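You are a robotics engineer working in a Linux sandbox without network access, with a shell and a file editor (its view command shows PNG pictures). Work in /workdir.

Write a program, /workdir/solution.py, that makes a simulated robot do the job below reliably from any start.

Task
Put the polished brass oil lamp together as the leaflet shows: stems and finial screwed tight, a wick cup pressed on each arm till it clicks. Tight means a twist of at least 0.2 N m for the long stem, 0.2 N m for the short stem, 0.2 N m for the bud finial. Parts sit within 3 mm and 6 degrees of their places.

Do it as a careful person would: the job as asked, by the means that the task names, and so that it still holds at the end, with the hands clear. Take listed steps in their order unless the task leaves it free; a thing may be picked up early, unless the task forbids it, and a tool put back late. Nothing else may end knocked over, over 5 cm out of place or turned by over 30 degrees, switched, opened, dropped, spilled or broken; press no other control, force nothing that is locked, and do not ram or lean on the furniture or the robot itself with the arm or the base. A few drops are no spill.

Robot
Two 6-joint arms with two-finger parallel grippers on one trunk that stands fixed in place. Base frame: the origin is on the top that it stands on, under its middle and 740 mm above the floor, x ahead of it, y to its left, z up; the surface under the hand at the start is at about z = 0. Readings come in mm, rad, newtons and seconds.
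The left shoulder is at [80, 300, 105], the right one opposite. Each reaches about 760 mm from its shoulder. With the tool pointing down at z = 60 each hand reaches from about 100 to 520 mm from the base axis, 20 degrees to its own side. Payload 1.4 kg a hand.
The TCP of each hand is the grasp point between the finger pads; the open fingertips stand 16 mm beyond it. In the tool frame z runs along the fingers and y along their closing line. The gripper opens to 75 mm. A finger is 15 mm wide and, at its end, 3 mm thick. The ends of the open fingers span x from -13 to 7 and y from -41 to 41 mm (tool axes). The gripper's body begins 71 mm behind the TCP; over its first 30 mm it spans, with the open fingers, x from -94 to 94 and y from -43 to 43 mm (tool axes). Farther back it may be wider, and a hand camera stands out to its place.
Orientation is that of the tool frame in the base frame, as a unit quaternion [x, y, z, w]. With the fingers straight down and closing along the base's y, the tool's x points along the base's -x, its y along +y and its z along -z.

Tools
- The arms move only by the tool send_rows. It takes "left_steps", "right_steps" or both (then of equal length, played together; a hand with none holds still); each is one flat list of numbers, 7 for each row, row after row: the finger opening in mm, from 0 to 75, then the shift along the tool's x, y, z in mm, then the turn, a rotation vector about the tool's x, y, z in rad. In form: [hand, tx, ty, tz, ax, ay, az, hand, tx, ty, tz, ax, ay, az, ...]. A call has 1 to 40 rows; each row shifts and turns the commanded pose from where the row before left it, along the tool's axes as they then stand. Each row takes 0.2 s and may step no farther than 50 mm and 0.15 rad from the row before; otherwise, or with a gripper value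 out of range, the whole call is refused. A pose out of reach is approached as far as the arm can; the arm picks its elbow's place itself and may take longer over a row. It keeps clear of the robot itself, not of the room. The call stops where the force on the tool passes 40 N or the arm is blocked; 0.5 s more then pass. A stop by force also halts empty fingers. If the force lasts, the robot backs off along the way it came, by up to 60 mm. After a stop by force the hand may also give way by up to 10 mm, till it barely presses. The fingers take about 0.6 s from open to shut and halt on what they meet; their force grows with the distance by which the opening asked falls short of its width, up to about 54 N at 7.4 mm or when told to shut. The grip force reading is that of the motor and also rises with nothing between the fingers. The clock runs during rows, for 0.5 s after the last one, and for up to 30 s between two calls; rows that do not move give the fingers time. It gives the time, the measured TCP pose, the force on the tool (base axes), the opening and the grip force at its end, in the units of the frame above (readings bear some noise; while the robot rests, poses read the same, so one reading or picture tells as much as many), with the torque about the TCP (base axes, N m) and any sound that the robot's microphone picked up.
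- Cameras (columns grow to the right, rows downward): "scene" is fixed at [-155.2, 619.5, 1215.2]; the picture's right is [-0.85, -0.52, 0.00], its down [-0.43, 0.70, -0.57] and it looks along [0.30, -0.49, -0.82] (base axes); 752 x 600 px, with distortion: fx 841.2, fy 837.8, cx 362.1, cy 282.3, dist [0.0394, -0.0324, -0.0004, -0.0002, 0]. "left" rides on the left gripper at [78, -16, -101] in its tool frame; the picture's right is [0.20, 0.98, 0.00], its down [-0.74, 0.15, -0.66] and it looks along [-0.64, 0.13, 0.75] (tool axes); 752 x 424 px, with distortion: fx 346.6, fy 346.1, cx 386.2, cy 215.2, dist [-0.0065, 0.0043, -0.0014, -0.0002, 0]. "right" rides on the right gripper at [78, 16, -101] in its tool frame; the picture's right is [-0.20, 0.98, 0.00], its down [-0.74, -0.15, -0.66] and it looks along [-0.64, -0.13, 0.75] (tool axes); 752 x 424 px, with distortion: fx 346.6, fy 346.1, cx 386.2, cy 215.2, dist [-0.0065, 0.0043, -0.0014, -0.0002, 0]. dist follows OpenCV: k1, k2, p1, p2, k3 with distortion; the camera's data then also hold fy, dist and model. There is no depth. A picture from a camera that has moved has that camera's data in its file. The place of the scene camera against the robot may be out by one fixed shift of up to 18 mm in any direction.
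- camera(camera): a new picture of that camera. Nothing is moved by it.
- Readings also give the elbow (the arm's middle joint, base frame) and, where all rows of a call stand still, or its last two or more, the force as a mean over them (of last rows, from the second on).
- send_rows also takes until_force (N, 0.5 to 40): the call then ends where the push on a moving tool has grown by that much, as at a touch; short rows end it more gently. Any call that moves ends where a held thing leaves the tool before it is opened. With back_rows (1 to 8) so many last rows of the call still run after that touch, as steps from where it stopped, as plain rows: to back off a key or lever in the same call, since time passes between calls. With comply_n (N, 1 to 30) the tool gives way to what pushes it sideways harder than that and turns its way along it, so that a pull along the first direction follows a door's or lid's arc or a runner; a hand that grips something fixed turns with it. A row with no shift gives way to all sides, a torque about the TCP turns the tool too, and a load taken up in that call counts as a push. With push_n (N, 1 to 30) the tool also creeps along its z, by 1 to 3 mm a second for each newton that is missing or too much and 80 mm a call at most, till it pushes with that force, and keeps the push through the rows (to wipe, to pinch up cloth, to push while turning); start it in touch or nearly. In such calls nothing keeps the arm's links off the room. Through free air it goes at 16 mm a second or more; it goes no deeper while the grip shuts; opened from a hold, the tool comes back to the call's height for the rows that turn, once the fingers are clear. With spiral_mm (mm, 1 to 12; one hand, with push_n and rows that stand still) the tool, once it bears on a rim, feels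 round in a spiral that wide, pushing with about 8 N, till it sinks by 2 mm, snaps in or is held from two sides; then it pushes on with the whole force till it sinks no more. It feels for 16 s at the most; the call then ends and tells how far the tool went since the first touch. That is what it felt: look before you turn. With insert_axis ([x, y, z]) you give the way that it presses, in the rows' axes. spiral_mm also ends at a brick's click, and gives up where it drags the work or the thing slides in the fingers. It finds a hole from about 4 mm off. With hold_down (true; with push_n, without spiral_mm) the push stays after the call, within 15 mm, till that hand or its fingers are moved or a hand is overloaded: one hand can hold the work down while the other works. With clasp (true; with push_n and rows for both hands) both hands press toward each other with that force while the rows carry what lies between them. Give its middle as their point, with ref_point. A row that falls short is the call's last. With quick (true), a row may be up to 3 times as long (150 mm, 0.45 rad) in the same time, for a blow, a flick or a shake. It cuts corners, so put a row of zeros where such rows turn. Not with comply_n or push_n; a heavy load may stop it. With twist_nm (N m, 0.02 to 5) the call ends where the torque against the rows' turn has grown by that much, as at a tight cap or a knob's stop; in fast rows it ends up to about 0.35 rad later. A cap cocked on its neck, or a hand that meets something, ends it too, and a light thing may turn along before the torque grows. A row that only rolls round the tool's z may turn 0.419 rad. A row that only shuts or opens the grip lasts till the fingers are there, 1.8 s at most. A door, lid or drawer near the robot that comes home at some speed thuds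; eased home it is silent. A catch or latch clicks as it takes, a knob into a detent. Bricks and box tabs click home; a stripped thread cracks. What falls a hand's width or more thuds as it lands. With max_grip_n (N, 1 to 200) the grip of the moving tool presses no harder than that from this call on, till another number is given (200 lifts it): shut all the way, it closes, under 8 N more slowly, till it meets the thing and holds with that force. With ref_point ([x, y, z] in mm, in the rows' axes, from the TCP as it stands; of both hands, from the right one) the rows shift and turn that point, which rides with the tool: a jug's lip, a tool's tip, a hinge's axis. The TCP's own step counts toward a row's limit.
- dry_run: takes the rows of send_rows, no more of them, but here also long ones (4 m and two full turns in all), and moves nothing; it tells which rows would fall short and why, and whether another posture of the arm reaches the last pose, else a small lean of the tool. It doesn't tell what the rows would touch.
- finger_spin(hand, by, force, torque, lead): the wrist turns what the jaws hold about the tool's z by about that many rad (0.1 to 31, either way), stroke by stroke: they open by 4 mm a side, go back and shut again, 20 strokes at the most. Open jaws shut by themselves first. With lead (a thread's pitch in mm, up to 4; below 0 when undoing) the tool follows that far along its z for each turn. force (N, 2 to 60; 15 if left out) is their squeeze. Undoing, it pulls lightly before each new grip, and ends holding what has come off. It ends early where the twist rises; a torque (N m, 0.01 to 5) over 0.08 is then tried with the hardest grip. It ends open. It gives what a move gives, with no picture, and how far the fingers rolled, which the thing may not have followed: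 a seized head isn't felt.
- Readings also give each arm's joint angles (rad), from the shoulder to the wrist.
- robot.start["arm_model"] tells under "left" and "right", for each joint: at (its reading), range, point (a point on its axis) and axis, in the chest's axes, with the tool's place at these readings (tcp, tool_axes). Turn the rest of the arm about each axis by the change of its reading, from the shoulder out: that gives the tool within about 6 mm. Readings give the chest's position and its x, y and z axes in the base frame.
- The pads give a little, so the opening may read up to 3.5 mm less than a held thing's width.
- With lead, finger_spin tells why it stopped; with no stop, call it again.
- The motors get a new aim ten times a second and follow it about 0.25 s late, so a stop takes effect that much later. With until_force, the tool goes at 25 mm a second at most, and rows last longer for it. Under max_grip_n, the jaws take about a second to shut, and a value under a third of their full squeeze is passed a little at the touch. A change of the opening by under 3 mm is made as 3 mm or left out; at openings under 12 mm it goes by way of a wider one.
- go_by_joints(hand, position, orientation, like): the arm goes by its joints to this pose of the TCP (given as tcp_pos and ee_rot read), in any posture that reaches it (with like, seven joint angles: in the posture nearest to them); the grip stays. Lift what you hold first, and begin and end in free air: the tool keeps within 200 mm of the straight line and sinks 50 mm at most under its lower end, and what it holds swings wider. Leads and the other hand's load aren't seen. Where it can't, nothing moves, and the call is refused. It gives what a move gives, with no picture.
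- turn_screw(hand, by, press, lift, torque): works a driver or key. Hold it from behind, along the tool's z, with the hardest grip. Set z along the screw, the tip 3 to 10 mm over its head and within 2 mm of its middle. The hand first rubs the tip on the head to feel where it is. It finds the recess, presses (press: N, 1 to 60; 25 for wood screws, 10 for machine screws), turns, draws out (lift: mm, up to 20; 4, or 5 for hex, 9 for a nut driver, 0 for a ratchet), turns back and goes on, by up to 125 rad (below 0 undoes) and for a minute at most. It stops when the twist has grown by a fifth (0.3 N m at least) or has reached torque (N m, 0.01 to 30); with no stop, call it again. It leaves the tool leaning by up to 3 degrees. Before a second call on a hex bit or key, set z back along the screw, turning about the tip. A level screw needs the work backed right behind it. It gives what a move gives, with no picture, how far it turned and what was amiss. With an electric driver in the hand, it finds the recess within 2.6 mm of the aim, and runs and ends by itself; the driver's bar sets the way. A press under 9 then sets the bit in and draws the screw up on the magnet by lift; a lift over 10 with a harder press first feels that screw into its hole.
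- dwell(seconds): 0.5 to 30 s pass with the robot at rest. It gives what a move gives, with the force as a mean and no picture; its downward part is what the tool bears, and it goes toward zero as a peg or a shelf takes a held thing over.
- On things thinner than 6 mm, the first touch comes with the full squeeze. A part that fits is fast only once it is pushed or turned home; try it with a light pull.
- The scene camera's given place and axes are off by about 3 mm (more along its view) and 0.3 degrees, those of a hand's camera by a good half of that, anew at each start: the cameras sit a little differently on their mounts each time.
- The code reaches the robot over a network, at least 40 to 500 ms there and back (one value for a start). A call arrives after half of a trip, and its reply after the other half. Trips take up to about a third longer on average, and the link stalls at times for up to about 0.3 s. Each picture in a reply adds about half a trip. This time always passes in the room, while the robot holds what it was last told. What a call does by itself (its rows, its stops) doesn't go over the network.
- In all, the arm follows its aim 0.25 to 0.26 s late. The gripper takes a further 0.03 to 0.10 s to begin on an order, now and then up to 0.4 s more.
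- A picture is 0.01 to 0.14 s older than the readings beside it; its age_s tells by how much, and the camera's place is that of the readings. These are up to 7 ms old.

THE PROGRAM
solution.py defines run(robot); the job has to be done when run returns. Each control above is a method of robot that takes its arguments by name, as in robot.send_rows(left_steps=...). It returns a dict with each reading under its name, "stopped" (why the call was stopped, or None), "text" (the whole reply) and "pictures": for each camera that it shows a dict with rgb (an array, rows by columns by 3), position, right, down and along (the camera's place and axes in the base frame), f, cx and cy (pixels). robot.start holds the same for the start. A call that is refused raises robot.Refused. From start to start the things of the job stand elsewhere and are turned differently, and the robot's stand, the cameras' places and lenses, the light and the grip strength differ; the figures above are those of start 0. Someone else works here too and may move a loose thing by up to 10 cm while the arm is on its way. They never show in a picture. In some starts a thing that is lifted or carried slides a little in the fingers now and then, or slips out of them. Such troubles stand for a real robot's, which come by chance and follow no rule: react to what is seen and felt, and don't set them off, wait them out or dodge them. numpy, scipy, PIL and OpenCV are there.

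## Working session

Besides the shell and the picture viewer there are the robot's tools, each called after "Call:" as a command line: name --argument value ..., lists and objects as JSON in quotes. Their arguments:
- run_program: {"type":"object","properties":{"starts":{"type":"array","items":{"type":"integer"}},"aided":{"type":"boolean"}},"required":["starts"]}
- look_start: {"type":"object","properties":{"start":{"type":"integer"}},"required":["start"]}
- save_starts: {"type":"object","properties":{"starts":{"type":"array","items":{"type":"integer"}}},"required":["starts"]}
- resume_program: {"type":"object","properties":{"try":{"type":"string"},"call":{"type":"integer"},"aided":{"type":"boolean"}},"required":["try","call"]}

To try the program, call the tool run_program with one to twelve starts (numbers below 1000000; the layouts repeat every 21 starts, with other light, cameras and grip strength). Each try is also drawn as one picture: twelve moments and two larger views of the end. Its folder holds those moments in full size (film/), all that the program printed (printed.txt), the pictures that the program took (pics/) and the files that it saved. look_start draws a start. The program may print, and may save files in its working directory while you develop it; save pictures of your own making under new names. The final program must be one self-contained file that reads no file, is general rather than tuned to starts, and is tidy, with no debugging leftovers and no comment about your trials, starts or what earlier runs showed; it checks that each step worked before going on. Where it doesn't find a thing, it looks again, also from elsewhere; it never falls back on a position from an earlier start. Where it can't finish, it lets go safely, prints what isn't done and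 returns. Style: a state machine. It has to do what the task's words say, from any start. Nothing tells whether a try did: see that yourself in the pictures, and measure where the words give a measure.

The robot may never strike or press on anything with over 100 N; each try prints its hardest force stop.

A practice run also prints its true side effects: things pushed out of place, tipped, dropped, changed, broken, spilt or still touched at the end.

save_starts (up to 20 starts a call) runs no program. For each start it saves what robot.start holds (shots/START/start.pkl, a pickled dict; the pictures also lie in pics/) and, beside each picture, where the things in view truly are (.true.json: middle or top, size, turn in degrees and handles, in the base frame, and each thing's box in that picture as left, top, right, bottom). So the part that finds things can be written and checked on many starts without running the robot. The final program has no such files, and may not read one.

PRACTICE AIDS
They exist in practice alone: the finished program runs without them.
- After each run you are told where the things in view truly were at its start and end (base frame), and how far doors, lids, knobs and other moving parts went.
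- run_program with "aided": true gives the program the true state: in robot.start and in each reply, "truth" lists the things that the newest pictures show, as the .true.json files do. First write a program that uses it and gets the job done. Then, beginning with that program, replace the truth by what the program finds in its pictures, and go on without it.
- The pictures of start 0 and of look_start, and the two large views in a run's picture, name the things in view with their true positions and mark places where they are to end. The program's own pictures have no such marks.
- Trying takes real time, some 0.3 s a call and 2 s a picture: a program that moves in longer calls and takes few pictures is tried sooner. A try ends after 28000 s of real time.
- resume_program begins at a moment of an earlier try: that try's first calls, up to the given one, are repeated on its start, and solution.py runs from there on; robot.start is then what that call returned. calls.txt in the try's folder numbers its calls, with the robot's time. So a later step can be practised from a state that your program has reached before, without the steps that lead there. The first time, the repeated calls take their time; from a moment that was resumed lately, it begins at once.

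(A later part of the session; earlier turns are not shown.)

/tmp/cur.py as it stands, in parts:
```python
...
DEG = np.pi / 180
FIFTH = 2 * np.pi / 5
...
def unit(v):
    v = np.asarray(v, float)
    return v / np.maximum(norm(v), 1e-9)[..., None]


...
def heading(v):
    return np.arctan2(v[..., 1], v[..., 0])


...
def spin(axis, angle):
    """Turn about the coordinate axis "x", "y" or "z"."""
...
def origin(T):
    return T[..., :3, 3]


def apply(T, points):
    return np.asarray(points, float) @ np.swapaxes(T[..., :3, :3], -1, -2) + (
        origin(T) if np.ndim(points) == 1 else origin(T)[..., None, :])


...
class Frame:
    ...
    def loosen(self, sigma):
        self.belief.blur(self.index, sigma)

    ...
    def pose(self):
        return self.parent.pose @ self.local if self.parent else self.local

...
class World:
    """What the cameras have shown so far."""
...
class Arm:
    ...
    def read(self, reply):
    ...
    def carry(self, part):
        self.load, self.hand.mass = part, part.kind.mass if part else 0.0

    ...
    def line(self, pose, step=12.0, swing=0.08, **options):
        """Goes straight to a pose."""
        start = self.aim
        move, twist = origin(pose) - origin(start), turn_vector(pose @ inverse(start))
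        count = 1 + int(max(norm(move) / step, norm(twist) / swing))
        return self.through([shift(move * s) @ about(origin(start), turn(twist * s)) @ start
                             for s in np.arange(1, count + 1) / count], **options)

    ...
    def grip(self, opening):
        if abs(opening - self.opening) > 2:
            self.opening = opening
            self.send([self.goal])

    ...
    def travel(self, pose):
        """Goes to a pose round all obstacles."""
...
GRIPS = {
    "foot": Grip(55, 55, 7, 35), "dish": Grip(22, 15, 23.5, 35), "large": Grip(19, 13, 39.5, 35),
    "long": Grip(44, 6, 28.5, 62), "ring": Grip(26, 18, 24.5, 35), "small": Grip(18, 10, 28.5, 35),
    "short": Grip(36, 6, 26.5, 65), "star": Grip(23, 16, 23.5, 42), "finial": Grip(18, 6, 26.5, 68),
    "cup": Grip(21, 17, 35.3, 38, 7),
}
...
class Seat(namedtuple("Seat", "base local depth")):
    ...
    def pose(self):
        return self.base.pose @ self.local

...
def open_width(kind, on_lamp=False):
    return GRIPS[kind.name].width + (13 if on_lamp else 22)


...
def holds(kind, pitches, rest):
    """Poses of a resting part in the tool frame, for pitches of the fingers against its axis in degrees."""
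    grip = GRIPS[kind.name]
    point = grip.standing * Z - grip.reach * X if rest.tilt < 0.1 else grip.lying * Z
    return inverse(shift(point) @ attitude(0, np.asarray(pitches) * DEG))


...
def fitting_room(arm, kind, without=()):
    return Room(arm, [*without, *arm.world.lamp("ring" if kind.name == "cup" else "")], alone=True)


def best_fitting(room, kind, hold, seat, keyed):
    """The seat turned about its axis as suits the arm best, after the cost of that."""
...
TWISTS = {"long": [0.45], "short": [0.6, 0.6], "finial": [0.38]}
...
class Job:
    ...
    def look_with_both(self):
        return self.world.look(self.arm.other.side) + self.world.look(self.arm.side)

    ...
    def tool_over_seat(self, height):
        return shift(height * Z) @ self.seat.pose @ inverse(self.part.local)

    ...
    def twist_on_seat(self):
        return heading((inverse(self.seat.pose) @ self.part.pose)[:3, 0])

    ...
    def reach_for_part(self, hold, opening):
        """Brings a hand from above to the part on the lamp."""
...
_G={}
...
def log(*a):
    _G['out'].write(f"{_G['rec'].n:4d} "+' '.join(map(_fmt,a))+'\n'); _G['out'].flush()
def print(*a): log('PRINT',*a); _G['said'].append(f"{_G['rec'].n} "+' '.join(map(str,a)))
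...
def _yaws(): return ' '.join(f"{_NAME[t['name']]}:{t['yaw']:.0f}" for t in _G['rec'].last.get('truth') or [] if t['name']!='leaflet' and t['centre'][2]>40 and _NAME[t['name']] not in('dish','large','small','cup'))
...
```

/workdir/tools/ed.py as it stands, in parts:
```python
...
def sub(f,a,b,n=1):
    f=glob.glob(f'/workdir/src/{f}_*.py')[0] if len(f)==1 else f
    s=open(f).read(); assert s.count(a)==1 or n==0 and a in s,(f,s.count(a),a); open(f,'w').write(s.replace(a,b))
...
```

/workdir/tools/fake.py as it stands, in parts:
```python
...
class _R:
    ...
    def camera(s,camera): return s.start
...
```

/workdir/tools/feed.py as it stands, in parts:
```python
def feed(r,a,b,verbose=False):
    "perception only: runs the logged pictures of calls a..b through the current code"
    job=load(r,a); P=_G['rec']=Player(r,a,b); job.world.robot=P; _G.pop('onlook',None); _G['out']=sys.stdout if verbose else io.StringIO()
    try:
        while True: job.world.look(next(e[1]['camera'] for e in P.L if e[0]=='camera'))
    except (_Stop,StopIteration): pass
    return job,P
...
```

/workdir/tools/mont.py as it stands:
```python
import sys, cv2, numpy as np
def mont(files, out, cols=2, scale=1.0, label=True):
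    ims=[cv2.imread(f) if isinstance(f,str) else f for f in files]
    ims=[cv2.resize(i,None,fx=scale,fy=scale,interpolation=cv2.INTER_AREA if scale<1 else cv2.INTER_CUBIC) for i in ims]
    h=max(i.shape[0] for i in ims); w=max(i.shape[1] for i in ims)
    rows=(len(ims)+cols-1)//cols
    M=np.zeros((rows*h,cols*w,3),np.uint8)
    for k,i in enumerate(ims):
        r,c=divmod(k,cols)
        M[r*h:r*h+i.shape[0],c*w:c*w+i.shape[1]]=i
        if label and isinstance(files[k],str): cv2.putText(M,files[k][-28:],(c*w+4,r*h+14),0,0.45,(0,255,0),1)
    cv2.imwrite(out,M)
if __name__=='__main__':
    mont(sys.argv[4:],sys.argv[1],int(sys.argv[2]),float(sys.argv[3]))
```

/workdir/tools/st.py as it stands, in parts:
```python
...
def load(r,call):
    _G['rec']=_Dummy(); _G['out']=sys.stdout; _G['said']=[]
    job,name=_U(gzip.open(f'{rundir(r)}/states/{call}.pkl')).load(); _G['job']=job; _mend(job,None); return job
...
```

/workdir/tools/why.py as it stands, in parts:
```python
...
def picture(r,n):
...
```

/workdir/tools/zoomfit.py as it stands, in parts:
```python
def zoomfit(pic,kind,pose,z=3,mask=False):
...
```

```bash
cd /workdir; sed -n 381,760p src/h_job.py; cat tools/build.py
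```

```text
        if abs(arm.width - GRIPS[part.kind.name].width) > 4:
            self.world.bad_poses.append(arm.aim)
            raise Trouble(f"the fingers did not close on the {part.kind.title} as they should")

    def take_hold(self):
        arm, part = self.arm, self.part
        self.close_on(part)
        part.put(arm.hand, squared(inverse(arm.hand.pose) @ part.pose, part.kind), [1.5, 0.6, 1.5, 0.02, 0.05, 0.02])
        arm.carry(part)

    def put_down(self):
        world, arm, part, kind = self.world, self.arm, self.part, self.part.kind
        cost, pose = best_put_down(world, arm, part, part.local, self.lane(), self.fitting_costs(kind))
        if pose is None:
            raise Trouble(f"there is no place to put the {kind.title} down")
        log("put down", origin(pose), cost)  # DEV
        self.seat = None
        arm.other.park()
        arm.travel(backed_off(pose @ inverse(squared(part.local, kind))))
        self.allow_for_sliding()
        world.look(arm.side)
        arm.settle(3)
        arm.line(shift(-3 * Z) @ pose @ inverse(squared(part.local, kind)), step=6)
        self.let_go(None, laid(part.pose, rest_of(kind, pose)), resting_sigma(pose, 4, 0.1))
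        arm.line(backed_off(arm.aim))
        world.look(arm.side)
        return self.choose

    def allow_for_sliding(self):
        self.part.loosen([2, 0, 2, 0, 0.04, 0])

    def let_go(self, parent, local, sigma):
        self.part.put(parent, local, sigma)
        self.arm.carry(None)
        self.arm.relax()
        self.arm.grip(open_width(self.part.kind, bool(parent)))

    # ---- fitting

    def tool_over_seat(self, height):
        return shift(height * Z) @ self.seat.pose @ inverse(self.part.local)

    def off_seat(self):
        return origin(self.part.pose) - origin(self.seat.pose)

    def fit(self):
        """Brings the held part over its seat and lowers it onto the rod or peg."""
        world, arm, part, kind = self.world, self.arm, self.part, self.part.kind
        room = fitting_room(arm, kind)
        cost, self.seat = min((best_fitting(room, kind, part.local, seat, not kind.round) for seat in self.seats(kind)),
                              key=lambda fitting: fitting[0])
        log("fit cost", cost)  # DEV
        if not np.isfinite(cost):
            raise Trouble(f"the {kind.title} cannot be fitted as it is held")
        depth = self.seat.depth
        arm.other.park()
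        arm.travel(self.seat.standoff @ self.tool_over_seat(0))
        self.watch(origin(self.seat.pose) + depth * Z)
        arm.heard, self.corrections = "", 0
        for attempt in range(4):
            if attempt:
                self.watch(origin(self.seat.pose) + depth * Z, 25 * DEG, 4.0)
                part.loosen([5, 1, 5, 0, 0, 0])
            self.align(depth + 6)
            sunk = self.enter(depth)
            if kind.screwed:
                self.turn_by(-55 * DEG)
            elif sunk:
                return self.press if kind.name == "cup" else self.lower
            if not self.withdraw():
                return self.screw if kind.screwed else self.step_back
        raise Trouble(f"the {kind.title} does not go on")

    def align(self, height):
        for attempt in range(6):
            if attempt == 0 or not seen:
                self.allow_for_sliding()
                self.shaken(3.0 * attempt)
            found = self.look_with_both()
            seen = self.part in found and any(part in found for part in self.world.lamp())
            off = self.off_seat() - height * Z
            log("align", seen, off, tilt_of(self.part.pose) / DEG)  # DEV
            if seen and attempt and norm(off[:2]) < 0.8 and abs(off[2]) < 3:
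                return
            if seen:
                self.arm.line(self.tool_over_seat(height), step=5)
                self.arm.settle(0.7, point=origin(self.part.local))
            else:
                self.watch(self.part.centre, variety=3.0)
        if not seen:
            self.arm.lift(25)
            self.find_lamp(30)
            raise Trouble(f"the {self.part.kind.title} and the lamp are not both in sight")

    def enter(self, depth):
        """Lowers the part over the tip, and feels round for the hole if it rests on the tip."""
        arm = self.arm
        arm.line(self.tool_over_seat(depth - 9), step=2)
        for radius in (3, 5, None):
            off = self.off_seat()
            log("enter", off - depth * Z)  # DEV
            if off[2] < depth - 3.5 and norm(off[:2]) < 6:
                return True
            if radius:
                share = np.arange(1, 25) / 24
                arm.through(shift(radius * np.sin(np.pi * share)[:, None] * towards(25 * share)) @ arm.aim)
                self.world.foot.loosen([0.5, 0.5, 0, 0, 0, 0])
        return False

    def withdraw(self):
        """Takes the held part off the lamp if it follows a light pull. If it has caught, it is left there."""
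        part, seat = self.part, self.seat
        if self.arm.yields_to(5 if part.kind.screwed else 3.5):
            self.arm.line(self.tool_over_seat(seat.depth + 15), step=6)
            return True
        self.leave_on_lamp(1.5)
        return False

    def leave_on_lamp(self, doubt):
        part, seat = self.part, self.seat
        local = shift(max(0, self.off_seat()[2]) * Z) @ seat.local @ spin("z", self.twist_on_seat())
        self.let_go(seat.base, local, [0.5, 0.5, doubt, 0.005, 0.005, 0.04])

    def twist_on_seat(self):
        return heading((inverse(self.seat.pose) @ self.part.pose)[:3, 0])

    def lower(self):
        """Slides a plain part down its rod and leaves it there."""
        arm = self.arm
        arm.line(self.tool_over_seat(-3), step=4)
        if self.part.kind.name == "star":
            self.look_with_both()
            arm.line(self.tool_over_seat(-3))
        log("lowered", self.off_seat())  # DEV
        self.leave_on_lamp(3.0)
        return self.step_back

    def step_back(self):
        self.arm.lift(self.seat.depth + 15)
        return self.check

    def turn_by(self, angle, step=0.12, **options):
        """Turns the hand about the lamp's axis."""
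        count = 1 + int(abs(angle) / step)
        turns = spin("z", angle * np.arange(1, count + 1) / count)
        return self.arm.through(about(origin(self.seat.pose), turns) @ self.arm.aim, **options)

    def screw(self):
        """Runs a stem or the finial down in quick strokes, tightens it in slow ones and tries it in one more."""
        world, arm, part = self.world, self.arm, self.part
        opening, twists = open_width(part.kind), self.twists[part.kind.name]
        arm.other.park()
        first, last, pitch = best_stroke(Room(arm, [part]), origin(part.pose) + 10 * Z, opening)
        middle = (first + last) / 2
        log("stroke", first / DEG, last / DEG, pitch / DEG)  # DEV

        def tool(yaw, above=0.0):
            return shift(origin(part.pose) + (9 + above) * Z) @ attitude(yaw, pitch)

        def stroke(twist):
            """Turns the part clockwise and lets go. Returns whether it met the twist."""
            slow = twist > SNUG
            sweep = min(first - last, 0.99 if slow else np.pi)
            start = middle + sweep / 2
            self.turn_by(wrap(start - heading(arm.aim[:3, 2])))
            world.look(arm.side)
            arm.line(tool(start))
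            arm.settle(1.2 if slow else 2.0, tries=4 if slow else 2)
            self.close_on(part)
            bias = arm.bias
            met = self.turn_by(-sweep, 0.025 if slow else 0.12, twist_nm=twist)
            turned = wrap(start - heading(arm.hand.pose[:3, 2]))
            log("stroke", twist, met, turned / DEG, arm.torque[2], self.off_seat()[2], arm.reply[arm.side + "_gripper_force"], _yaws())  # DEV
            arm.grip(opening)
            part.local = shift(-THREAD * turned / (2 * np.pi) * Z) @ part.local
            self.shaken(2.0 if met or slow else 0.5)
            world.look(arm.side)
            arm.bias = bias
            arm.line(tool(start - turned, 6))
            return met

        arm.grip(opening)
        if norm(origin(arm.aim) - origin(tool(0))) > 20:
            arm.travel(tool(middle) @ shift(-60 * Z))
            world.look(arm.side)
        arm.line(tool(np.clip(heading(arm.aim[:3, 2]), last, first), 3), step=6)
        for _ in range(int(45 / (first - last)) + 4):
            if not stroke(SNUG):
                continue
            for twist in twists:
                stroke(twist)
            if stroke(TIGHT):
                part.fast = True
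                self.turn_by(wrap(middle - heading(arm.aim[:3, 2])))
                arm.line(arm.aim @ shift(-60 * Z))
                self.watch(part.centre)
                return self.check
        raise Trouble(f"the {part.kind.title} does not get tight")

    def shaken(self, by):
        """Allows for the lamp and its loose parts having moved a little."""
        world = self.world
        keyed = world.lamp("ring") + world.lamp("star")
        world.foot.loosen([by, by, 0, 0, 0, 0.02 * by * bool(keyed)])
        for part in keyed:
            part.loosen([0, 0, 0, 0, 0, 0.015 * by])

    def push_home(self):
        """Pushes down, harder and harder, until there is a click."""
        arm = self.arm
        for force in [*np.linspace(8, HARDEST_PUSH, 7), 12, 0]:
            if "snap" not in arm.heard or force < norm(arm.push):
                arm.push = -force * Z
                arm.send([arm.goal])
                log("press", force, arm.force, origin(arm.hand.pose) - origin(arm.aim), arm.heard)  # DEV

    def press(self):
        """Presses the held cup on its peg and leaves it there."""
        self.arm.line(self.tool_over_seat(0))
        self.push_home()
        self.leave_on_lamp(2.0)
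        return self.step_back

    def press_on_top(self):
        """Presses with the fingertips on a cup that is on its peg but has not clicked."""
        fingertips = shift(self.part.kind.height * Z) @ attitude(0, 30 * DEG) @ shift(-FINGER[0, [0, 2, 1]] * (1, 0, 1))
        self.reach_for_part(inverse(fingertips), 16)
        self.push_home()
        self.arm.relax()
        return self.step_back

    def check(self):
        """Makes sure that the part sits where it belongs."""
        world, part, kind, seat = self.world, self.part, self.part.kind, self.seat
        part.fast |= kind.name == "cup" and "snap" in self.arm.heard
        self.shaken(1.0)
        seen = part in self.look_with_both()
        for _ in range(3):
            if not seen:
                part.loosen([0.5, 0.5, 4, 0.02, 0.02, 0.1])
                seen = part in self.watch(part.centre, 28 * DEG, 3.0)
        if not seen:
            self.give_up_part()
            raise Trouble(f"the {kind.title} is not on the lamp")
        height, twist = self.off_seat()[2], 0.0
        if kind.name == "star":
            twist = self.star_twist() - CARRIED_ON["star"]
            self.seat = seat = self.seats(kind)[0]
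        log("check", kind.name, self.off_seat(), twist / DEG, part.fast, _yaws())  # DEV
        if kind.screwed and not part.fast:
            return self.screw
        self.corrections += 1
        if kind.name == "cup" and not part.fast:
            return self.press_on_top if self.corrections < 3 else self.grip_again
        if not part.fast and self.corrections < 4 and height > 2.5 or abs(twist) > (1.2 + 0.3 * self.corrections) * DEG:
            return self.grip_again
        part.put(seat.base, shift(origin(seat.local) - origin(part.local)) @ part.local,
                 [0.3, 0.3, 0.4, 0.003, 0.003, 0.015])
        self.todo.pop(0)
        self.part = self.seat = None
        return self.choose

    def give_up_part(self):
        self.world.dropped.add(self.part.kind)
        self.world.leads.append(self.part.centre * (1, 1, 0) + 10 * Z)
        self.world.forget(self.part)
        self.part = self.seat = None

    def reach_for_part(self, hold, opening):
        """Brings a hand from above to the part on the lamp."""
        world, part, kind = self.world, self.part, self.part.kind
        here = self.seat._replace(local=shift(origin(part.local) - origin(self.seat.local)) @ self.seat.local)
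        (cost, place), arm = min(((best_fitting(fitting_room(arm, kind, [part]), kind, hold, here, kind.name == "ring"), arm)
                                  for arm in self.arms), key=lambda way: way[0][0])
        if not np.isfinite(cost):
            raise Trouble(f"the {kind.title} cannot be reached on the lamp")
        self.arm = arm
        arm.other.park()
        arm.opening, arm.heard = opening, ""
        arm.travel(place.standoff @ place.pose @ inverse(hold))
        self.watch(part.centre)
        for above in (20, 6):
            world.look(arm.side)
            arm.line(shift(above * Z) @ place.pose @ inverse(hold), step=6)
            arm.settle(1.0)
        arm.line(place.pose @ inverse(hold), step=3)

    def grip_again(self):
        """Takes hold of a part that is on the lamp but not as it should be."""
        part, kind = self.part, self.part.kind
        self.reach_for_part(holds(kind, GRIPS[kind.name].pitch, kind.usual_rest) @ spin("z", FIFTH / 2), open_width(kind))
        self.take_hold()
        twist = self.twist_on_seat()
        self.seat = self.seat._replace(local=self.seat.local @ spin("z", twist - wrap(twist, FIFTH) * (kind.name == "star")))
        if kind.name != "cup":
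            return self.lower
        if self.withdraw():
            raise Trouble("the wick cup does not click")
        part.fast = True
        return self.step_back

    # ---- ending

    def recover(self):
        """Gets the hand free and clear after trouble."""
        world, arm, part, seat = self.world, self.arm, self.part, self.seat
        over_seat = bool(arm.load and seat) and norm(self.off_seat()[:2]) < 10
        if arm.load and arm.width < 6:
            arm.carry(None)
            if over_seat:
                part.put(seat.base, shift(4 * part.kind.screwed * Z) @ seat.local, [0.5, 0.5, 3, 0.01, 0.01, 0.1])
            else:
                self.give_up_part()
        arm.relax()
        if self.bumped and world.foot:
            self.shaken(12.0)
            world.look("scene")
            self.look_with_both()
        if arm.load and (not over_seat or self.off_seat()[2] > seat.depth + 4 or self.withdraw()):
            return self.put_down
        if arm.opening < 10:
            arm.grip(min(75, max(arm.width + 22, open_width(part.kind) if part else 0)))
        if self.part in world.loose():
            self.part.loosen([5, 5, 0, 0, 0, 0.1])
        if Room(arm, alone=True).clearance(arm.goal[None], arm.opening)[0] < 12 and slack(arm.solve(backed_off(arm.aim))) > 0:
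            arm.line(backed_off(arm.aim))
        return self.check if self.part in world.lamp() else self.choose if world.foot else self.take_stock

    def look_over(self):
        """Looks at the finished lamp from both sides and from above. A star that lags is carried on by the finial."""
        world, seen = self.world, []
        self.shaken(2.0)
        for attempt in range(3):
            for arm in self.arms:
                seen += self.view([Room(arm, alone=True)], world.foot.centre + 135 * Z, 270, 36 * DEG, 0.0, 2.0 * attempt)
            missing = [cup for cup in world.lamp("cup") if cup not in seen]
            if not missing:
                break
        for self.part in missing:
            self.todo.append(self.part.kind)
            self.give_up_part()
        if missing:
            raise Trouble("a wick cup has come off")
        twist = self.star_twist()
        log("over", [part.kind.name for part in world.lamp() if part not in seen], twist / DEG, _yaws())  # DEV
        if twist > 3.5 * DEG and self.twists["finial"] != self.twists["short"]:
            self.twists["finial"] = self.twists["short"]
            finial = self.part = world.lamp("finial")[0]
            finial.fast, self.seat = False, self.seats(finial.kind)[0]
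            self.todo.append(finial.kind)
            return self.screw
        if abs(twist) > 6 * DEG:
            print("Not done: the points of the star dish are out of line with the arms")
        return self.finish

    def finish(self):
        if self.todo:
            print("Not done:", ", ".join(kind.title for kind in self.todo))
        if self.todo and self.recover() == self.put_down:
            self.put_down()
        for arm in self.arms:
            arm.park()


def run(robot):
    Job(robot).run()
"build.py [dev [RUNDIR CALL] [stop=N]|final]: concatenates src/*.py -> lamp.py (+ solution.py)"
import glob,sys,re
code=''.join(open(f).read().rstrip()+'\n\n\n' for f in sorted(glob.glob('/workdir/src/*.py'))).rstrip()+'\n'
open('/workdir/lamp.py','w').write(code+'\ndef log(*a): pass\n')
if 'final' in sys.argv: open('/workdir/solution.py','w').write(''.join(l for l in code.splitlines(True) if not l.rstrip().endswith('# DEV')))
if 'dev' in sys.argv:
    opts=dict(a.split('=',1) for a in sys.argv[2:])
    open('/workdir/solution.py','w').write(code+f'\n\nOPTS={opts!r}\n'+open('/workdir/tools/wrap.py').read())
```

```bash
cd /workdir; cat /tmp/fs.py; cat tools/py; cat tools/e; cat tools/feed.py; ls /tmp/fs*.pkl; ls; ls runs 2>/dev/null | tail -30
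```

```text
exec(open('/workdir/tools/feed.py').read())
rng=np.random.default_rng(0); TR=[]; FA=[]; orig=World._measure
def m(self,picture,part,**k):
    J,cov=self.spread(part,picture.camera,part.centre); doubt=np.sqrt(np.trace(cov[:3,:3]))
    if not k and doubt>6:
        others=picture.cover(o for o in self.parts if o is not part)
        if picture.camera is not self.scene_camera:
          for _ in range(25):
            p=shift(towards(rng.uniform(0,7))*(5*doubt+part.kind.size*.6+rng.uniform(0,150)))@part.pose; f=picture.fit(part.kind,p,2*cov,others)
            if f.good: FA.append((cur,part.kind.name,doubt,f.score,f.shown,f.count,f.twist@np.linalg.pinv(cov,1e-12)@f.twist))
            elif f.score: FA.append(None)
    f=orig(self,picture,part,**k)
    if not k and doubt>6 and f.good: TR.append((cur,_G['rec'].n,picture.camera is self.scene_camera,part.kind.name,doubt,f.score,f.shown,f.count,f.twist@np.linalg.pinv(cov,1e-12)@f.twist))
    return f
World._measure=m
for d in sorted(glob.glob('/workdir/runs/03[0123]_*'))[int(sys.argv[1])::2]:
    cur=d[-11:].split('/')[-1].replace('_start','.'); feed(d,0,32)
pickle.dump((TR,FA),open('/tmp/fs%s.pkl'%sys.argv[1],'wb'))
#!/bin/bash
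# runs stdin with everything of st.py in scope
(echo "exec(open('/workdir/tools/st.py').read().split('if __name__')[0])"; cat) > /tmp/snip_$$.py; python /tmp/snip_$$.py "$@"; rm /tmp/snip_$$.py
#!/bin/bash
(cat /workdir/tools/ed.py; cat) | python -
def feed(r,a,b,verbose=False):
    "perception only: runs the logged pictures of calls a..b through the current code"
    job=load(r,a); P=_G['rec']=Player(r,a,b); job.world.robot=P; _G.pop('onlook',None); _G['out']=sys.stdout if verbose else io.StringIO()
    try:
        while True: job.world.look(next(e[1]['camera'] for e in P.L if e[0]=='camera'))
    except (_Stop,StopIteration): pass
    return job,P
def audit(job,P):
    T=[t for t in P.last.get('truth') or []]; allT={}
    for n,k,d in pickle.load(open(P.dir+'/log.pkl','rb')):
        if d['n']<=P.n:
            for t in d.get('truth') or []: allT[t['name'],tuple(t['centre'])]=t
    out=[]
    for p in job.world.loose():
        u=_truth(p,list(allT.values()))
        if not u or norm(p.centre-u['centre'])>22: out.append(f"WRONG {p.kind.name}{'' if p.sure else '?'} {p.centre[:2]}")
        elif not p.sure: out.append(f'{p.kind.name}? {p.centre[:2]}')
    return f"{len(job.world.sure_parts())} sure {out} leads {[l[:2].round().tolist() for l in job.world.leads]}"
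/tmp/fs0.pkl
/tmp/fs1.pkl
__pycache__
arm.py
dev.py
exp
exp.py
kin.py
lamp.py
my
pics
runs
shots
solution.py
src
start0
tools
vis.py
031_start3
031_start4
031_start5
031_start6
031_start7
031_start8
032_start14
032_start15
032_start16
032_start17
032_start18
032_start19
032_start21
032_start22
032_start30
032_start5
032_start7
032_start8
033_start23
033_start24
033_start25
033_start26
033_start27
033_start28
033_start29
033_start31
033_start32
033_start33
033_start35
033_start36
```

```bash
cd /workdir; cat tools/wrap.py; cat tools/kmock.py | head -150
```

```text
# ---- dev wrapper: OPTS resume=RUN:CALL (state pickle), stop=N (stop when len(todo)<=N), fails=N, calls=N
import pickle as _pk, time as _tm, gzip as _gz, io as _io, os as _os, traceback as _tb, builtins as _bi
cv2.setNumThreads(1)
np.set_printoptions(precision=1,suppress=True,linewidth=200)
_NAME={'lamp foot':'foot','wide drip dish':'dish','large bead':'large','small bead':'small','five-armed ring':'ring','small star dish':'star','long stem':'long','short stem':'short','bud finial':'finial','wick cup':'cup'}
_G={}
def _fmt(a): return f'{a:.2f}' if isinstance(a,(float,np.floating)) else str(a)
def log(*a):
    _G['out'].write(f"{_G['rec'].n:4d} "+' '.join(map(_fmt,a))+'\n'); _G['out'].flush()
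def print(*a): log('PRINT',*a); _G['said'].append(f"{_G['rec'].n} "+' '.join(map(str,a)))
class _Stop(BaseException): pass
class _Rec:
    def __init__(s,robot,n=0): s.r=robot; s.n=n; s.start=s.last=robot.start; s.Refused=robot.Refused; s.log=[('start',{},s.strip(robot.start))]
    def strip(s,d):
        d=dict(d); d['pictures']={c:{k:v for k,v in p.items() if k!='rgb'} for c,p in (d.get('pictures') or {}).items()}; d['n']=s.n; return d
    def __getattr__(s,n):
        f=getattr(s.r,n)
        def g(**kw):
            if len(s.log)>int(OPTS.get('calls',4000)): raise _Stop
            t=_tm.time()
            try: d=f(**kw)
            except s.Refused as e:
                s.log.append(('refused',kw,{'text':str(e),'n':s.n})); raise
            s.n+=1; e=s.strip(d); e['wall']=_tm.time()-t; s.log.append((n,kw,e)); s.last=d
            if d.get('stopped') or d.get('heard'): log('   REPLY',d.get('stopped'),d.get('heard'))
            return d
        return g
class _P(_pk.Pickler):
    def persistent_id(s,o):
        if isinstance(o,type) and globals().get(o.__name__) is o and o.__module__==Job.__module__: return ('c',o.__name__)
        if isinstance(o,Kind): return ('k',o.name)
        if isinstance(o,_Rec): return ('r',)
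        if isinstance(o,np.ndarray) and o.size>200000 and o.dtype!=bool: return ('n',)
class _U(_pk.Unpickler):
    def persistent_load(s,p): return globals()[p[1]] if p[0]=='c' else KINDS[p[1]] if p[0]=='k' else _G['rec'] if p[0]=='r' else None
def _truth(part,T):
    c=[t for t in T or [] if _NAME.get(t['name'])==part.kind.name]
    return min(c,key=lambda t:norm(part.centre-t['centre'])) if c else None
def _yaws(): return ' '.join(f"{_NAME[t['name']]}:{t['yaw']:.0f}" for t in _G['rec'].last.get('truth') or [] if t['name']!='leaflet' and t['centre'][2]>40 and _NAME[t['name']] not in('dish','large','small','cup'))
_look,_step,_meas=World.look,Job.step,World._measure
def _meas2(self,picture,part,**k):
    f=_meas(self,picture,part,**k); _G['fits'][part]=f; _G['pic']=picture; return f
def _look2(self,name):
    _G['fits']={}; before=list(self.parts); t=_tm.process_time(); seen=_look(self,name); job=_G['job']; T=_G['rec'].last.get('truth'); s=''
    for p in (job.part,self.foot):
        if p in self.parts:
            f=_G['fits'].get(p); u=_truth(p,T)
            s+=f' | {p.kind.name} '+(f'{f.score:.2f}/{f.shown:.1f}' if f else '-')+(f" err {p.centre-u['centre']} tilt {tilt_of(p.pose)/DEG:.0f}/{u['tilt']}" if u else '')
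    new=[f"{p.kind.name}{'' if p.sure else '?'}" for p in self.parts if p not in before]; old=[f"{p.kind.name}{'' if p.sure else '?'}" for p in before if p not in self.parts]
    log(f'   look {name[0]} n={len(seen)}'+(f" +{','.join(new)}" if new else '')+(f" -{','.join(old)}" if old else '')+(f' leads={len(self.leads)}' if self.leads else '')+s)
    if 'onlook' in _G: _G['onlook'](self,name)
    return seen
def _step2(self,state):
    if 'replay' not in _G:
        with _gz.open(f"states/{_G['rec'].n}.pkl",'wb',1) as f: _P(f).dump((self,state.__name__))
    log('STATE',state.__name__,self.part.kind.name if self.part else '',f"t={_G['rec'].last.get('t','')} cpu={_tm.process_time()-_G['cpu']:.0f}")
    if len(self.todo)<=int(OPTS.get('stop',-1)) or sum(self.failures.values())-_G['f0']>int(OPTS.get('fails',99)) or self.steps[self.stage]>int(OPTS.get('steps',45)): raise _Stop
    return _step(self,state)
World.look,Job.step,World._measure=_look2,_step2,_meas2
def _mend(job,rec):
    class R: start=job.arm.reply
    new=Job(R); old=not hasattr(job.world,'table_corners')
    for a,b in [(job,new),(job.world,new.world),*zip(job.arms,new.arms)]+[(p,Part(new.world.belief,p.kind,p.local,[1]*6)) for p in job.world.parts]:
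        for k,v in vars(b).items(): vars(a).setdefault(k,v)
    if old: job.world.scene_table=False; job.world.table_corners=np.array([(-80,-450),(-80,450),(800,450),(800,-450.)])
def run(robot):
    res=OPTS.get('resume'); _os.makedirs('states',exist_ok=True)
    rec=_G['rec']=_Rec(robot,int(res.split(':')[1]) if res else 0); _G.setdefault('out',open('trace.txt','w')); _G['said']=[]; _G['cpu']=_tm.process_time(); w=_tm.time(); job=None
    try:
        if res: job,name=_U(_gz.open('/workdir/runs/%s/states/%s.pkl'%tuple(res.split(':')))).load()
        else: job,name=Job(rec),'survey'
        if res: _mend(job,rec)
        _G['job']=job; _G['f0']=sum(job.failures.values()); state=getattr(job,name)
        if 'exp' in OPTS: exec(open(f"/workdir/exp/{OPTS['exp']}.py").read(),globals()); state=experiment(job,rec)
        while state: state=job.step(state)
    except _Stop: log('STOPPED')
    except Exception: print(_tb.format_exc()[-900:])
    finally:
        if 'replay' not in _G: _pk.dump(rec.log,open('log.pkl','wb'))
    log('END',[(t['name'],t['centre'],t['yaw'],t['tilt']) for t in rec.last.get('truth') or []])
    _bi.print('\n'.join(_G['said'])[-1200:]); _bi.print(f"left {len(job.todo)} calls {rec.n} cpu {_tm.process_time()-_G['cpu']:.0f} wall {_tm.time()-w:.0f}")
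"kinematic mock of the whole job with perfect sight: python tools/kmock.py FROM TO [moves] [drops] [v]"
exec(open('/workdir/tools/st.py').read().split('if __name__')[0])
exec(open('/workdir/tools/fake.py').read()); exec(open('/workdir/tools/why.py').read())
_real=World.look
def msend(self,path,**o):
    job=_G['job']; _G['rec'].n+=1; _G['rows']+=len(path); q=np.clip(path[-1],JOINT_MIN+.01,JOINT_MAX-.01)
    self.goal=self.sent=path[-1]; self.width=self.opening if self.opening>5 else GRIPS[(job.part or job.world.foot).kind.name].width
    self.hand.follow(q,round(self.width))
    if norm(self.push)>15: self.heard+='snap'
    if self.load and self.load in _G['drop'] and self.load.centre[2]>_G['drop'][self.load]:
        p=self.load; del _G['drop'][p]; self.width=0; _G['fallen'].append((p.kind,p.centre)); raise Slipped('mock slip '+p.kind.name)
    return 'twist_nm' in o
def place(W,p,c,lo,hi,rest,rng,margin):
    for k in range(300):
        P=spin('z',rng.uniform(0,7))@spin('y',rest.tilt); P=shift((c+towards(rng.uniform(0,7))*rng.uniform(lo,hi+k/3)-P[:3,2]*p.kind.height/2)*(1,1,0)+rest.height*Z)@P
        cy=np.array(part_cylinders(p.kind,P)); ob=np.vstack([STAND]+[x for o in W.parts if o is not p and not o.parent for x in part_cylinders(o.kind,o.pose)])
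        L=apply(inverse(W.leaflet_pose()),np.c_[cy[:,:2],0*cy[:,0]]); m=apply(P,p.kind.height/2*Z)
        reach=distances(m[None,:2],STAND[3:,:2]).min()
        if (distances(cy[:,:2],ob[:,:2])-cy[:,2:3]-ob[:,2]).min()>margin and (np.maximum(-L[:,0],np.abs(L[:,1])-210)-cy[:,2]).min()>margin and (W.from_edge(cy)-cy[:,2]).min()>20 and 130<reach<max(620,distances(c[None,:2],STAND[3:,:2]).min()):
            p.put(None,P,[1]*6); log('MOCK',p.kind.name,c,'->',p.centre,round(rest.tilt/DEG)); return
def mlook(W,name):
    job=_G['job']; _G['rec'].n+=1; rng=_G['rng']
    if job.part in _G['move'] and not job.part.parent and norm(origin(job.arm.hand.pose)-job.part.centre)<120:
        _G['move'].remove(job.part); place(W,job.part,job.part.centre,50,100,rest_of(job.part.kind,job.part.pose),rng,10)
    while _G['fallen']:
        k,c=_G['fallen'].pop(); p=Part(W.belief,k,np.eye(4),[1]*6); p.sure=True; W.parts.append(p)
        place(W,p,c,0,45,k.rests[rng.integers(len(k.rests))] if k.name in('cup','large','small') else k.usual_rest,rng,1)
    for p in W.parts: p.sure=True
    W.unseen=W.unseen[:0]; W.leads=[]
    return list(W.parts)
def trial(n,moves,drops,verbose=False):
    World.look=_real; job=fake(n%21); W=job.world; rng=np.random.default_rng(n); World.look=mlook; Arm.send=msend
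    for k in set(ORDER):
        while len(W.loose(KINDS[k]))<ORDER.count(k):
            p=Part(W.belief,KINDS[k],np.eye(4),[1]*6); p.sure=True; W.parts.append(p); place(W,p,np.array([170,150.,0]),0,60,p.kind.usual_rest,rng,25)
    L=W.loose(); _G.update(rng=rng,rows=0,fallen=[],move=[L[i] for i in rng.permutation(13)[:moves]],drop={L[i]:rng.uniform(35,80) for i in rng.permutation(13)[:drops]},replay=1,cpu=time.process_time(),f0=0)
    if verbose: _G['out']=sys.stdout
    for a in job.arms: a.send([a.resting()])
    state=job.take_stock; OPTS.update(fails=moves+drops+4)
    try:
        while state: state=job.step(state)
    except _Stop: pass
    return job
if __name__=='__main__':
    _print=print
    def print(*a): log('PRINT',*a); _G['said'].append(' '.join(map(str,a)))
    A=[int(a) for a in sys.argv[1:] if a.isdigit()]+[0,0]
    for n in range(A[0],A[1]):
        job=trial(n,A[2],A[3],'v' in sys.argv); said=Counter(s for s in _G['said'] if 'not where' not in s and 'mock' not in s)
        txt='' if 'v' in sys.argv else _G['out'].getvalue()
        _print(n,'OK' if not job.todo else f'FAIL {len(job.todo)} {job.part and (job.part.kind.name,job.part.centre.round(),round(tilt_of(job.part.pose)/DEG))}','puts',txt.count('STATE put_down'),'cpu',round(time.process_time()-_G['cpu']),dict(said) or '',flush=True)
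```

```bash
cd /workdir; cat tools/ed.py; tools/e <<'E'
sub('c','''    @property
    def centre(self):
        return apply(self.pose, self.kind.height / 2 * Z)
''','''    @property
    def centre(self):
        return apply(self.pose, self.kind.height / 2 * Z)

    def loosen_turn(self, sigma):
        """Allows for a turn about its own axis, if that can be seen."""
        axis = self.local[:3, 2] * sigma * (not self.kind.round)
        self.belief.cov[np.ix_(self.index[3:], self.index[3:])] += np.outer(axis, axis)
''')
sub('g','''def best_fitting(room, kind, hold, seat, keyed):
    """The seat turned about its axis as suits the arm best, after the cost of that."""
    spins = np.arange(5) * FIFTH if keyed else np.arange(90) * 4 * DEG
''','''def best_fitting(room, kind, hold, seat, ways=90):
    """The seat turned about its axis in that of so many ways which suits the arm best, after the cost of that."""
    spins = np.arange(ways) * 2 * np.pi / ways
''')
sub('g','seat, False)[0] for seat','seat)[0] for seat')
sub('h','part.local, seat, not kind.round) for seat','part.local, seat, 90 if kind.round else 5) for seat')
sub('h','''        (cost, place), arm = min(((best_fitting(fitting_room(arm, kind, [part]), kind, hold, here, kind.name == "ring"), arm)
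''','''        ways = {"ring": 5, "star": STAR_FLATS}.get(kind.name, 90)
        (cost, place), arm = min(((best_fitting(fitting_room(arm, kind, [part]), kind, hold, here, ways), arm)
''')
sub('h','''THREAD = 1.25 ''','''STAR_FLATS = 12                         # on the star's hub; fingers that close on it turn it onto the nearest
THREAD = 1.25 ''')
sub('h','''        self.reach_for_part(holds(kind, GRIPS[kind.name].pitch, kind.usual_rest) @ spin("z", FIFTH / 2), open_width(kind))
''','''        aside = heading(self.seat.pose[:3, 0]) - self.last_grip if kind.name == "star" else FIFTH / 2
        self.reach_for_part(holds(kind, GRIPS[kind.name].pitch, kind.usual_rest) @ spin("z", aside), open_width(kind))
''')
sub('h','''        self.twists = dict(TWISTS)
''','''        self.last_grip = 0.0            # the direction in which the fingers were closed on it
        self.twists = dict(TWISTS)
''')
sub('h','''        part.fast |= kind.name == "cup" and "snap" in self.arm.heard
''','''        part.fast |= kind.name == "cup" and "snap" in self.arm.heard
        self.last_grip = heading(self.arm.hand.pose[:3, 1])
''')
sub('h','''0.02, 0.05, 0.02])
        arm.carry(part)
''','''0.02, 0.05, 0.02])
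        part.loosen_turn(0.08)
        arm.carry(part)
''')
sub('h','''        if self.part.kind.name == "star":
            self.look_with_both()
            arm.line(self.tool_over_seat(-3))
''','''        for _ in range(2 * (self.part.kind.name == "star")):
            self.part.loosen_turn(0.06)
            self.look_with_both()
            log("star in hand", self.twist_on_seat() / DEG, _yaws())  # DEV
            arm.line(self.tool_over_seat(-3))
''')
sub('h','''            star.loosen([0, 0, 0, 0, 0, 0.15])
''','''            star.loosen_turn(0.15)
''')
sub('h','''            part.loosen([0, 0, 0, 0, 0, 0.015 * by])
''','''            part.loosen_turn(0.015 * by)
''')
sub('h','''                    arm.travel(tool)
                except NoWay:
                    continue
''','''                    arm.travel(tool)
                except NoWay:
                    continue
                if not arm.load:
                    arm.grip(75)
''')
E
grep -n dijkstra src/*.py
tools/py <<'E'
TR=[];FA=[]
for i in (0,1):
    a,b=pickle.load(open(f'/tmp/fs{i}.pkl','rb')); TR+=a; FA+=b
for t in TR:
    if not t[2] and not (t[-1]<16 and t[5]>0.9-0.35*t[6]): _bi.print(t[0],t[1],t[3],np.round(t[4:],2).tolist())
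_bi.print(len([t for t in TR if not t[2]]))
E
```

```text
import glob
def sub(f,a,b,n=1):
    f=glob.glob(f'/workdir/src/{f}_*.py')[0] if len(f)==1 else f
    s=open(f).read(); assert s.count(a)==1 or n==0 and a in s,(f,s.count(a),a); open(f,'w').write(s.replace(a,b))
def between(f,a,z,b):
    "replaces from a up to (not including) z"
    f=glob.glob(f'/workdir/src/{f}_*.py')[0] if len(f)==1 else f
    s=open(f).read(); assert s.count(a)==1,(f,s.count(a),a); i=s.index(a); j=s.index(z,i+len(a)) if z else len(s); open(f,'w').write(s[:i]+b+s[j:])
src/a_base.py:15:from scipy.sparse.csgraph import dijkstra
030.20 16 foot [7.44, 0.59, 0.84, 332.0, 7.32]
030.8 14 foot [13.79, 0.57, 0.86, 345.0, 29.24]
031.3 13 foot [10.74, 0.69, 0.71, 289.0, 41.85]
031.5 22 dish [8.37, 0.69, 0.53, 102.0, 0.93]
031.5 26 star [6.29, 0.62, 0.25, 39.0, 10.71]
032.16 13 ring [7.76, 0.93, 0.26, 439.0, 72.66]
032.30 13 foot [7.77, 0.7, 0.84, 335.0, 46.48]
033.23 2 dish [13.72, 1.0, 0.39, 156.0, 19.04]
033.23 13 foot [20.97, 0.56, 0.78, 317.0, 11.09]
033.25 2 dish [10.41, 0.66, 0.66, 177.0, 20.21]
033.25 13 finial [6.24, 0.91, 0.56, 57.0, 17.0]
033.29 14 foot [13.48, 0.6, 0.76, 312.0, 20.95]
030.3 13 foot [10.78, 0.68, 0.73, 295.0, 42.46]
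030.9 13 foot [7.84, 0.65, 0.82, 328.0, 36.79]
031.12 13 foot [10.25, 0.7, 0.72, 288.0, 36.27]
031.20 16 foot [7.44, 0.56, 0.84, 330.0, 12.5]
031.4 14 finial [6.29, 0.88, 0.39, 41.0, 20.37]
031.8 15 foot [13.8, 0.67, 0.86, 343.0, 28.18]
031.8 20 foot [8.7, 0.74, 0.22, 152.0, 24.74]
032.22 14 foot [9.32, 0.58, 0.9, 371.0, 4.38]
032.5 22 dish [8.37, 0.63, 0.54, 100.0, 4.73]
032.8 15 foot [13.8, 0.58, 0.87, 348.0, 29.98]
032.8 21 dish [7.24, 0.83, 0.6, 156.0, 20.59]
033.24 13 foot [10.72, 0.64, 0.79, 318.0, 38.86]
033.26 14 foot [10.21, 0.59, 0.8, 330.0, 11.55]
033.28 2 foot [32.96, 0.72, 0.29, 190.0, 6.85]
033.28 16 foot [6.97, 0.66, 0.97, 400.0, 22.5]
165
```

```bash
cd /workdir; cat tools/zoomfit.py; grep -c loosen_turn src/*.py; ls runs/033_start24/pics | head -12; tools/py <<'E'
import glob
out=[]
for r,c in (('033_start24',13),('032_start30',13),('033_start28',16),('031_start8',15)):
    f=[x for x in sorted(glob.glob(f'/workdir/runs/{r}/pics/*')) if not x.endswith('json')][:14]
    _bi.print([x.split('/')[-1] for x in f])
E
```

```text
def zoomfit(pic,kind,pose,z=3,mask=False):
    P,n=pic.outline(kind,pose); U=pic.pixels(P); off=pic.edges(U,n,4); h=pic.hidden(P); V=U[pic.inside(U)]
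    x0,y0=np.maximum(V.min(0)-8,0).astype(int); x1,y1=(V.max(0)+8).astype(int)
    src=np.dstack([pic.brass*255]*3) if mask else pic.rgb[:,:,::-1]
    im=cv2.resize(src[y0:y1,x0:x1].astype(np.uint8),None,fx=z,fy=z,interpolation=cv2.INTER_NEAREST)
    for u,o,hh in list(zip(U,off,h))[::2]:
        if not hh: cv2.circle(im,tuple(((u-(x0,y0)+.5)*z).astype(int).tolist()),1,(0,255,0) if abs(o)<1.3 else (255,0,255) if np.isfinite(o) else (255,128,0),-1)
    return im
src/a_base.py:0
src/b_shapes.py:0
src/c_robot.py:1
src/d_vision.py:0
src/e_world.py:0
src/f_arm.py:0
src/g_plan.py:0
src/h_job.py:4
000_left.json
000_left.png
000_right.json
000_right.png
000_scene.json
000_scene.png
001_scene.json
001_scene.png
002_left.json
002_left.png
005_right.json
005_right.png
['000_left.png', '000_right.png', '000_scene.png', '001_scene.png', '002_left.png', '005_right.png', '010_scene.png', '014_scene.png', '017_right.png', '022_left.png', '026_left.png', '030_left.png', '034_left.png', '039_left.png']
['000_left.png', '000_right.png', '000_scene.png', '001_scene.png', '002_left.png', '005_right.png', '010_scene.png', '014_scene.png', '017_right.png', '022_left.png', '026_left.png', '029_left.png', '034_left.png', '038_left.png']
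['000_left.png', '000_right.png', '000_scene.png', '001_scene.png', '002_left.png', '005_right.png', '010_scene.png', '014_scene.png', '017_right.png', '021_left.png', '025_left.png', '029_left.png', '032_left.png', '037_right.png']
['000_left.png', '000_right.png', '000_scene.png', '001_scene.png', '002_left.png', '005_right.png', '011_scene.png', '015_scene.png', '020_right.png', '024_left.png', '028_left.png', '030_left.png', '033_left.png', '037_right.png']
```

```bash
cd /workdir; cat > /tmp/ff.py <<'E'
exec(open('/workdir/tools/feed.py').read()); exec(open('/workdir/tools/zoomfit.py').read())
ims=[]; orig=World._measure
def m(self,picture,part,**k):
    f=orig(self,picture,part,**k)
    if part.kind.name=='foot' and _G['rec'].n==c and picture.camera is not self.scene_camera:
        ims.append(zoomfit(picture,part.kind,part.pose)); ims.append(zoomfit(picture,part.kind,part.pose,mask=True)); _bi.print(r,f.score,f.shown, np.arcsin(unit(origin(picture.camera.pose)-part.centre)[2])/DEG)
    return f
World._measure=m
for r,c in (('33.24',13),('32.30',13),('33.28',16)):
    feed(r,0,32)
cv2.imwrite('/workdir/my/m1.png',mont(ims,2))
E
grep -n "def mont" -A8 tools/st.py; grep -n "class Player" -A22 tools/st.py; tools/py < /tmp/ff.py
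```

```text
26:class Player:
27-    "answers with the logged replies"
28-    class Refused(Exception): pass
29-    def __init__(s,r,n,end):
30-        s.dir=rundir(r); L=pickle.load(open(s.dir+'/log.pkl','rb')); s.n=n; s.end=end; s.first=L[0][2]['n']; s.start=s.last=[e for e in L if e[2]['n']==n and e[0]!='refused'][0][2]
31-        s.L=[e for e in L[1:] if e[2]['n']>n or e[0]=='refused' and e[2]['n']>=n]
32-        fs=sorted((f for f in glob.glob(s.dir+'/pics/*.png') if '/000_' not in f),key=lambda f:int(f.split('/')[-1].split('_')[0])); ns=[e[2]['n'] for e in L if e[0]=='camera']
33-        s.files=dict(zip(ns,fs[len(fs)-len(ns):]))
34-    def __getattr__(s,name):
35-        def g(**kw):
36-            if not s.L or s.n>=s.end: raise _Stop
37-            n,k,d=s.L.pop(0)
38-            if n=='refused': raise s.Refused(d['text'])
39-            while name=='camera' and n!='camera':
40-                if 'left_tcp_pos' in d:
41-                    for a in _G['job'].arms: a.read(d)
42-                n,k,d=s.L.pop(0)
43-            if n=='camera' and name!='camera': s.L.insert(0,(n,k,d)); return s.moved
44-            s.n=d['n']; s.last=d
45-            if n=='camera':
46-                c=k['camera']; assert c==kw['camera'],(s.n,c); d=dict(d,pictures={c:dict(d['pictures'][c],rgb=cv2.imread(s.files[s.n])[:,:,::-1].copy())})
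47-            else: s.moved=d
48-            return d
33.24 0.6446540880503144 0.791044776119403 10.122076089337034
32.30 0.6955223880597015 0.8354114713216958 10.025147711943452
33.28 0.6575 0.9685230024213075 18.278484765336785Traceback (most recent call last):
  File "/tmp/snip_10139.py", line 12, in <module>
    cv2.imwrite('/workdir/my/m1.png',mont(ims,2))
                                     ~~~~^^^^^^^
  File "/workdir/tools/mont.py", line 12, in mont
    cv2.imwrite(out,M)
    ~~~~~~~~~~~^^^^^^^
cv2.error: OpenCV(4.12.0) :-1: error: (-5:Bad argument) in function 'imwrite'
> Overload resolution failed:
>  - Expected 'filename' to be a str or path-like object
>  - Expected 'filename' to be a str or path-like object
```

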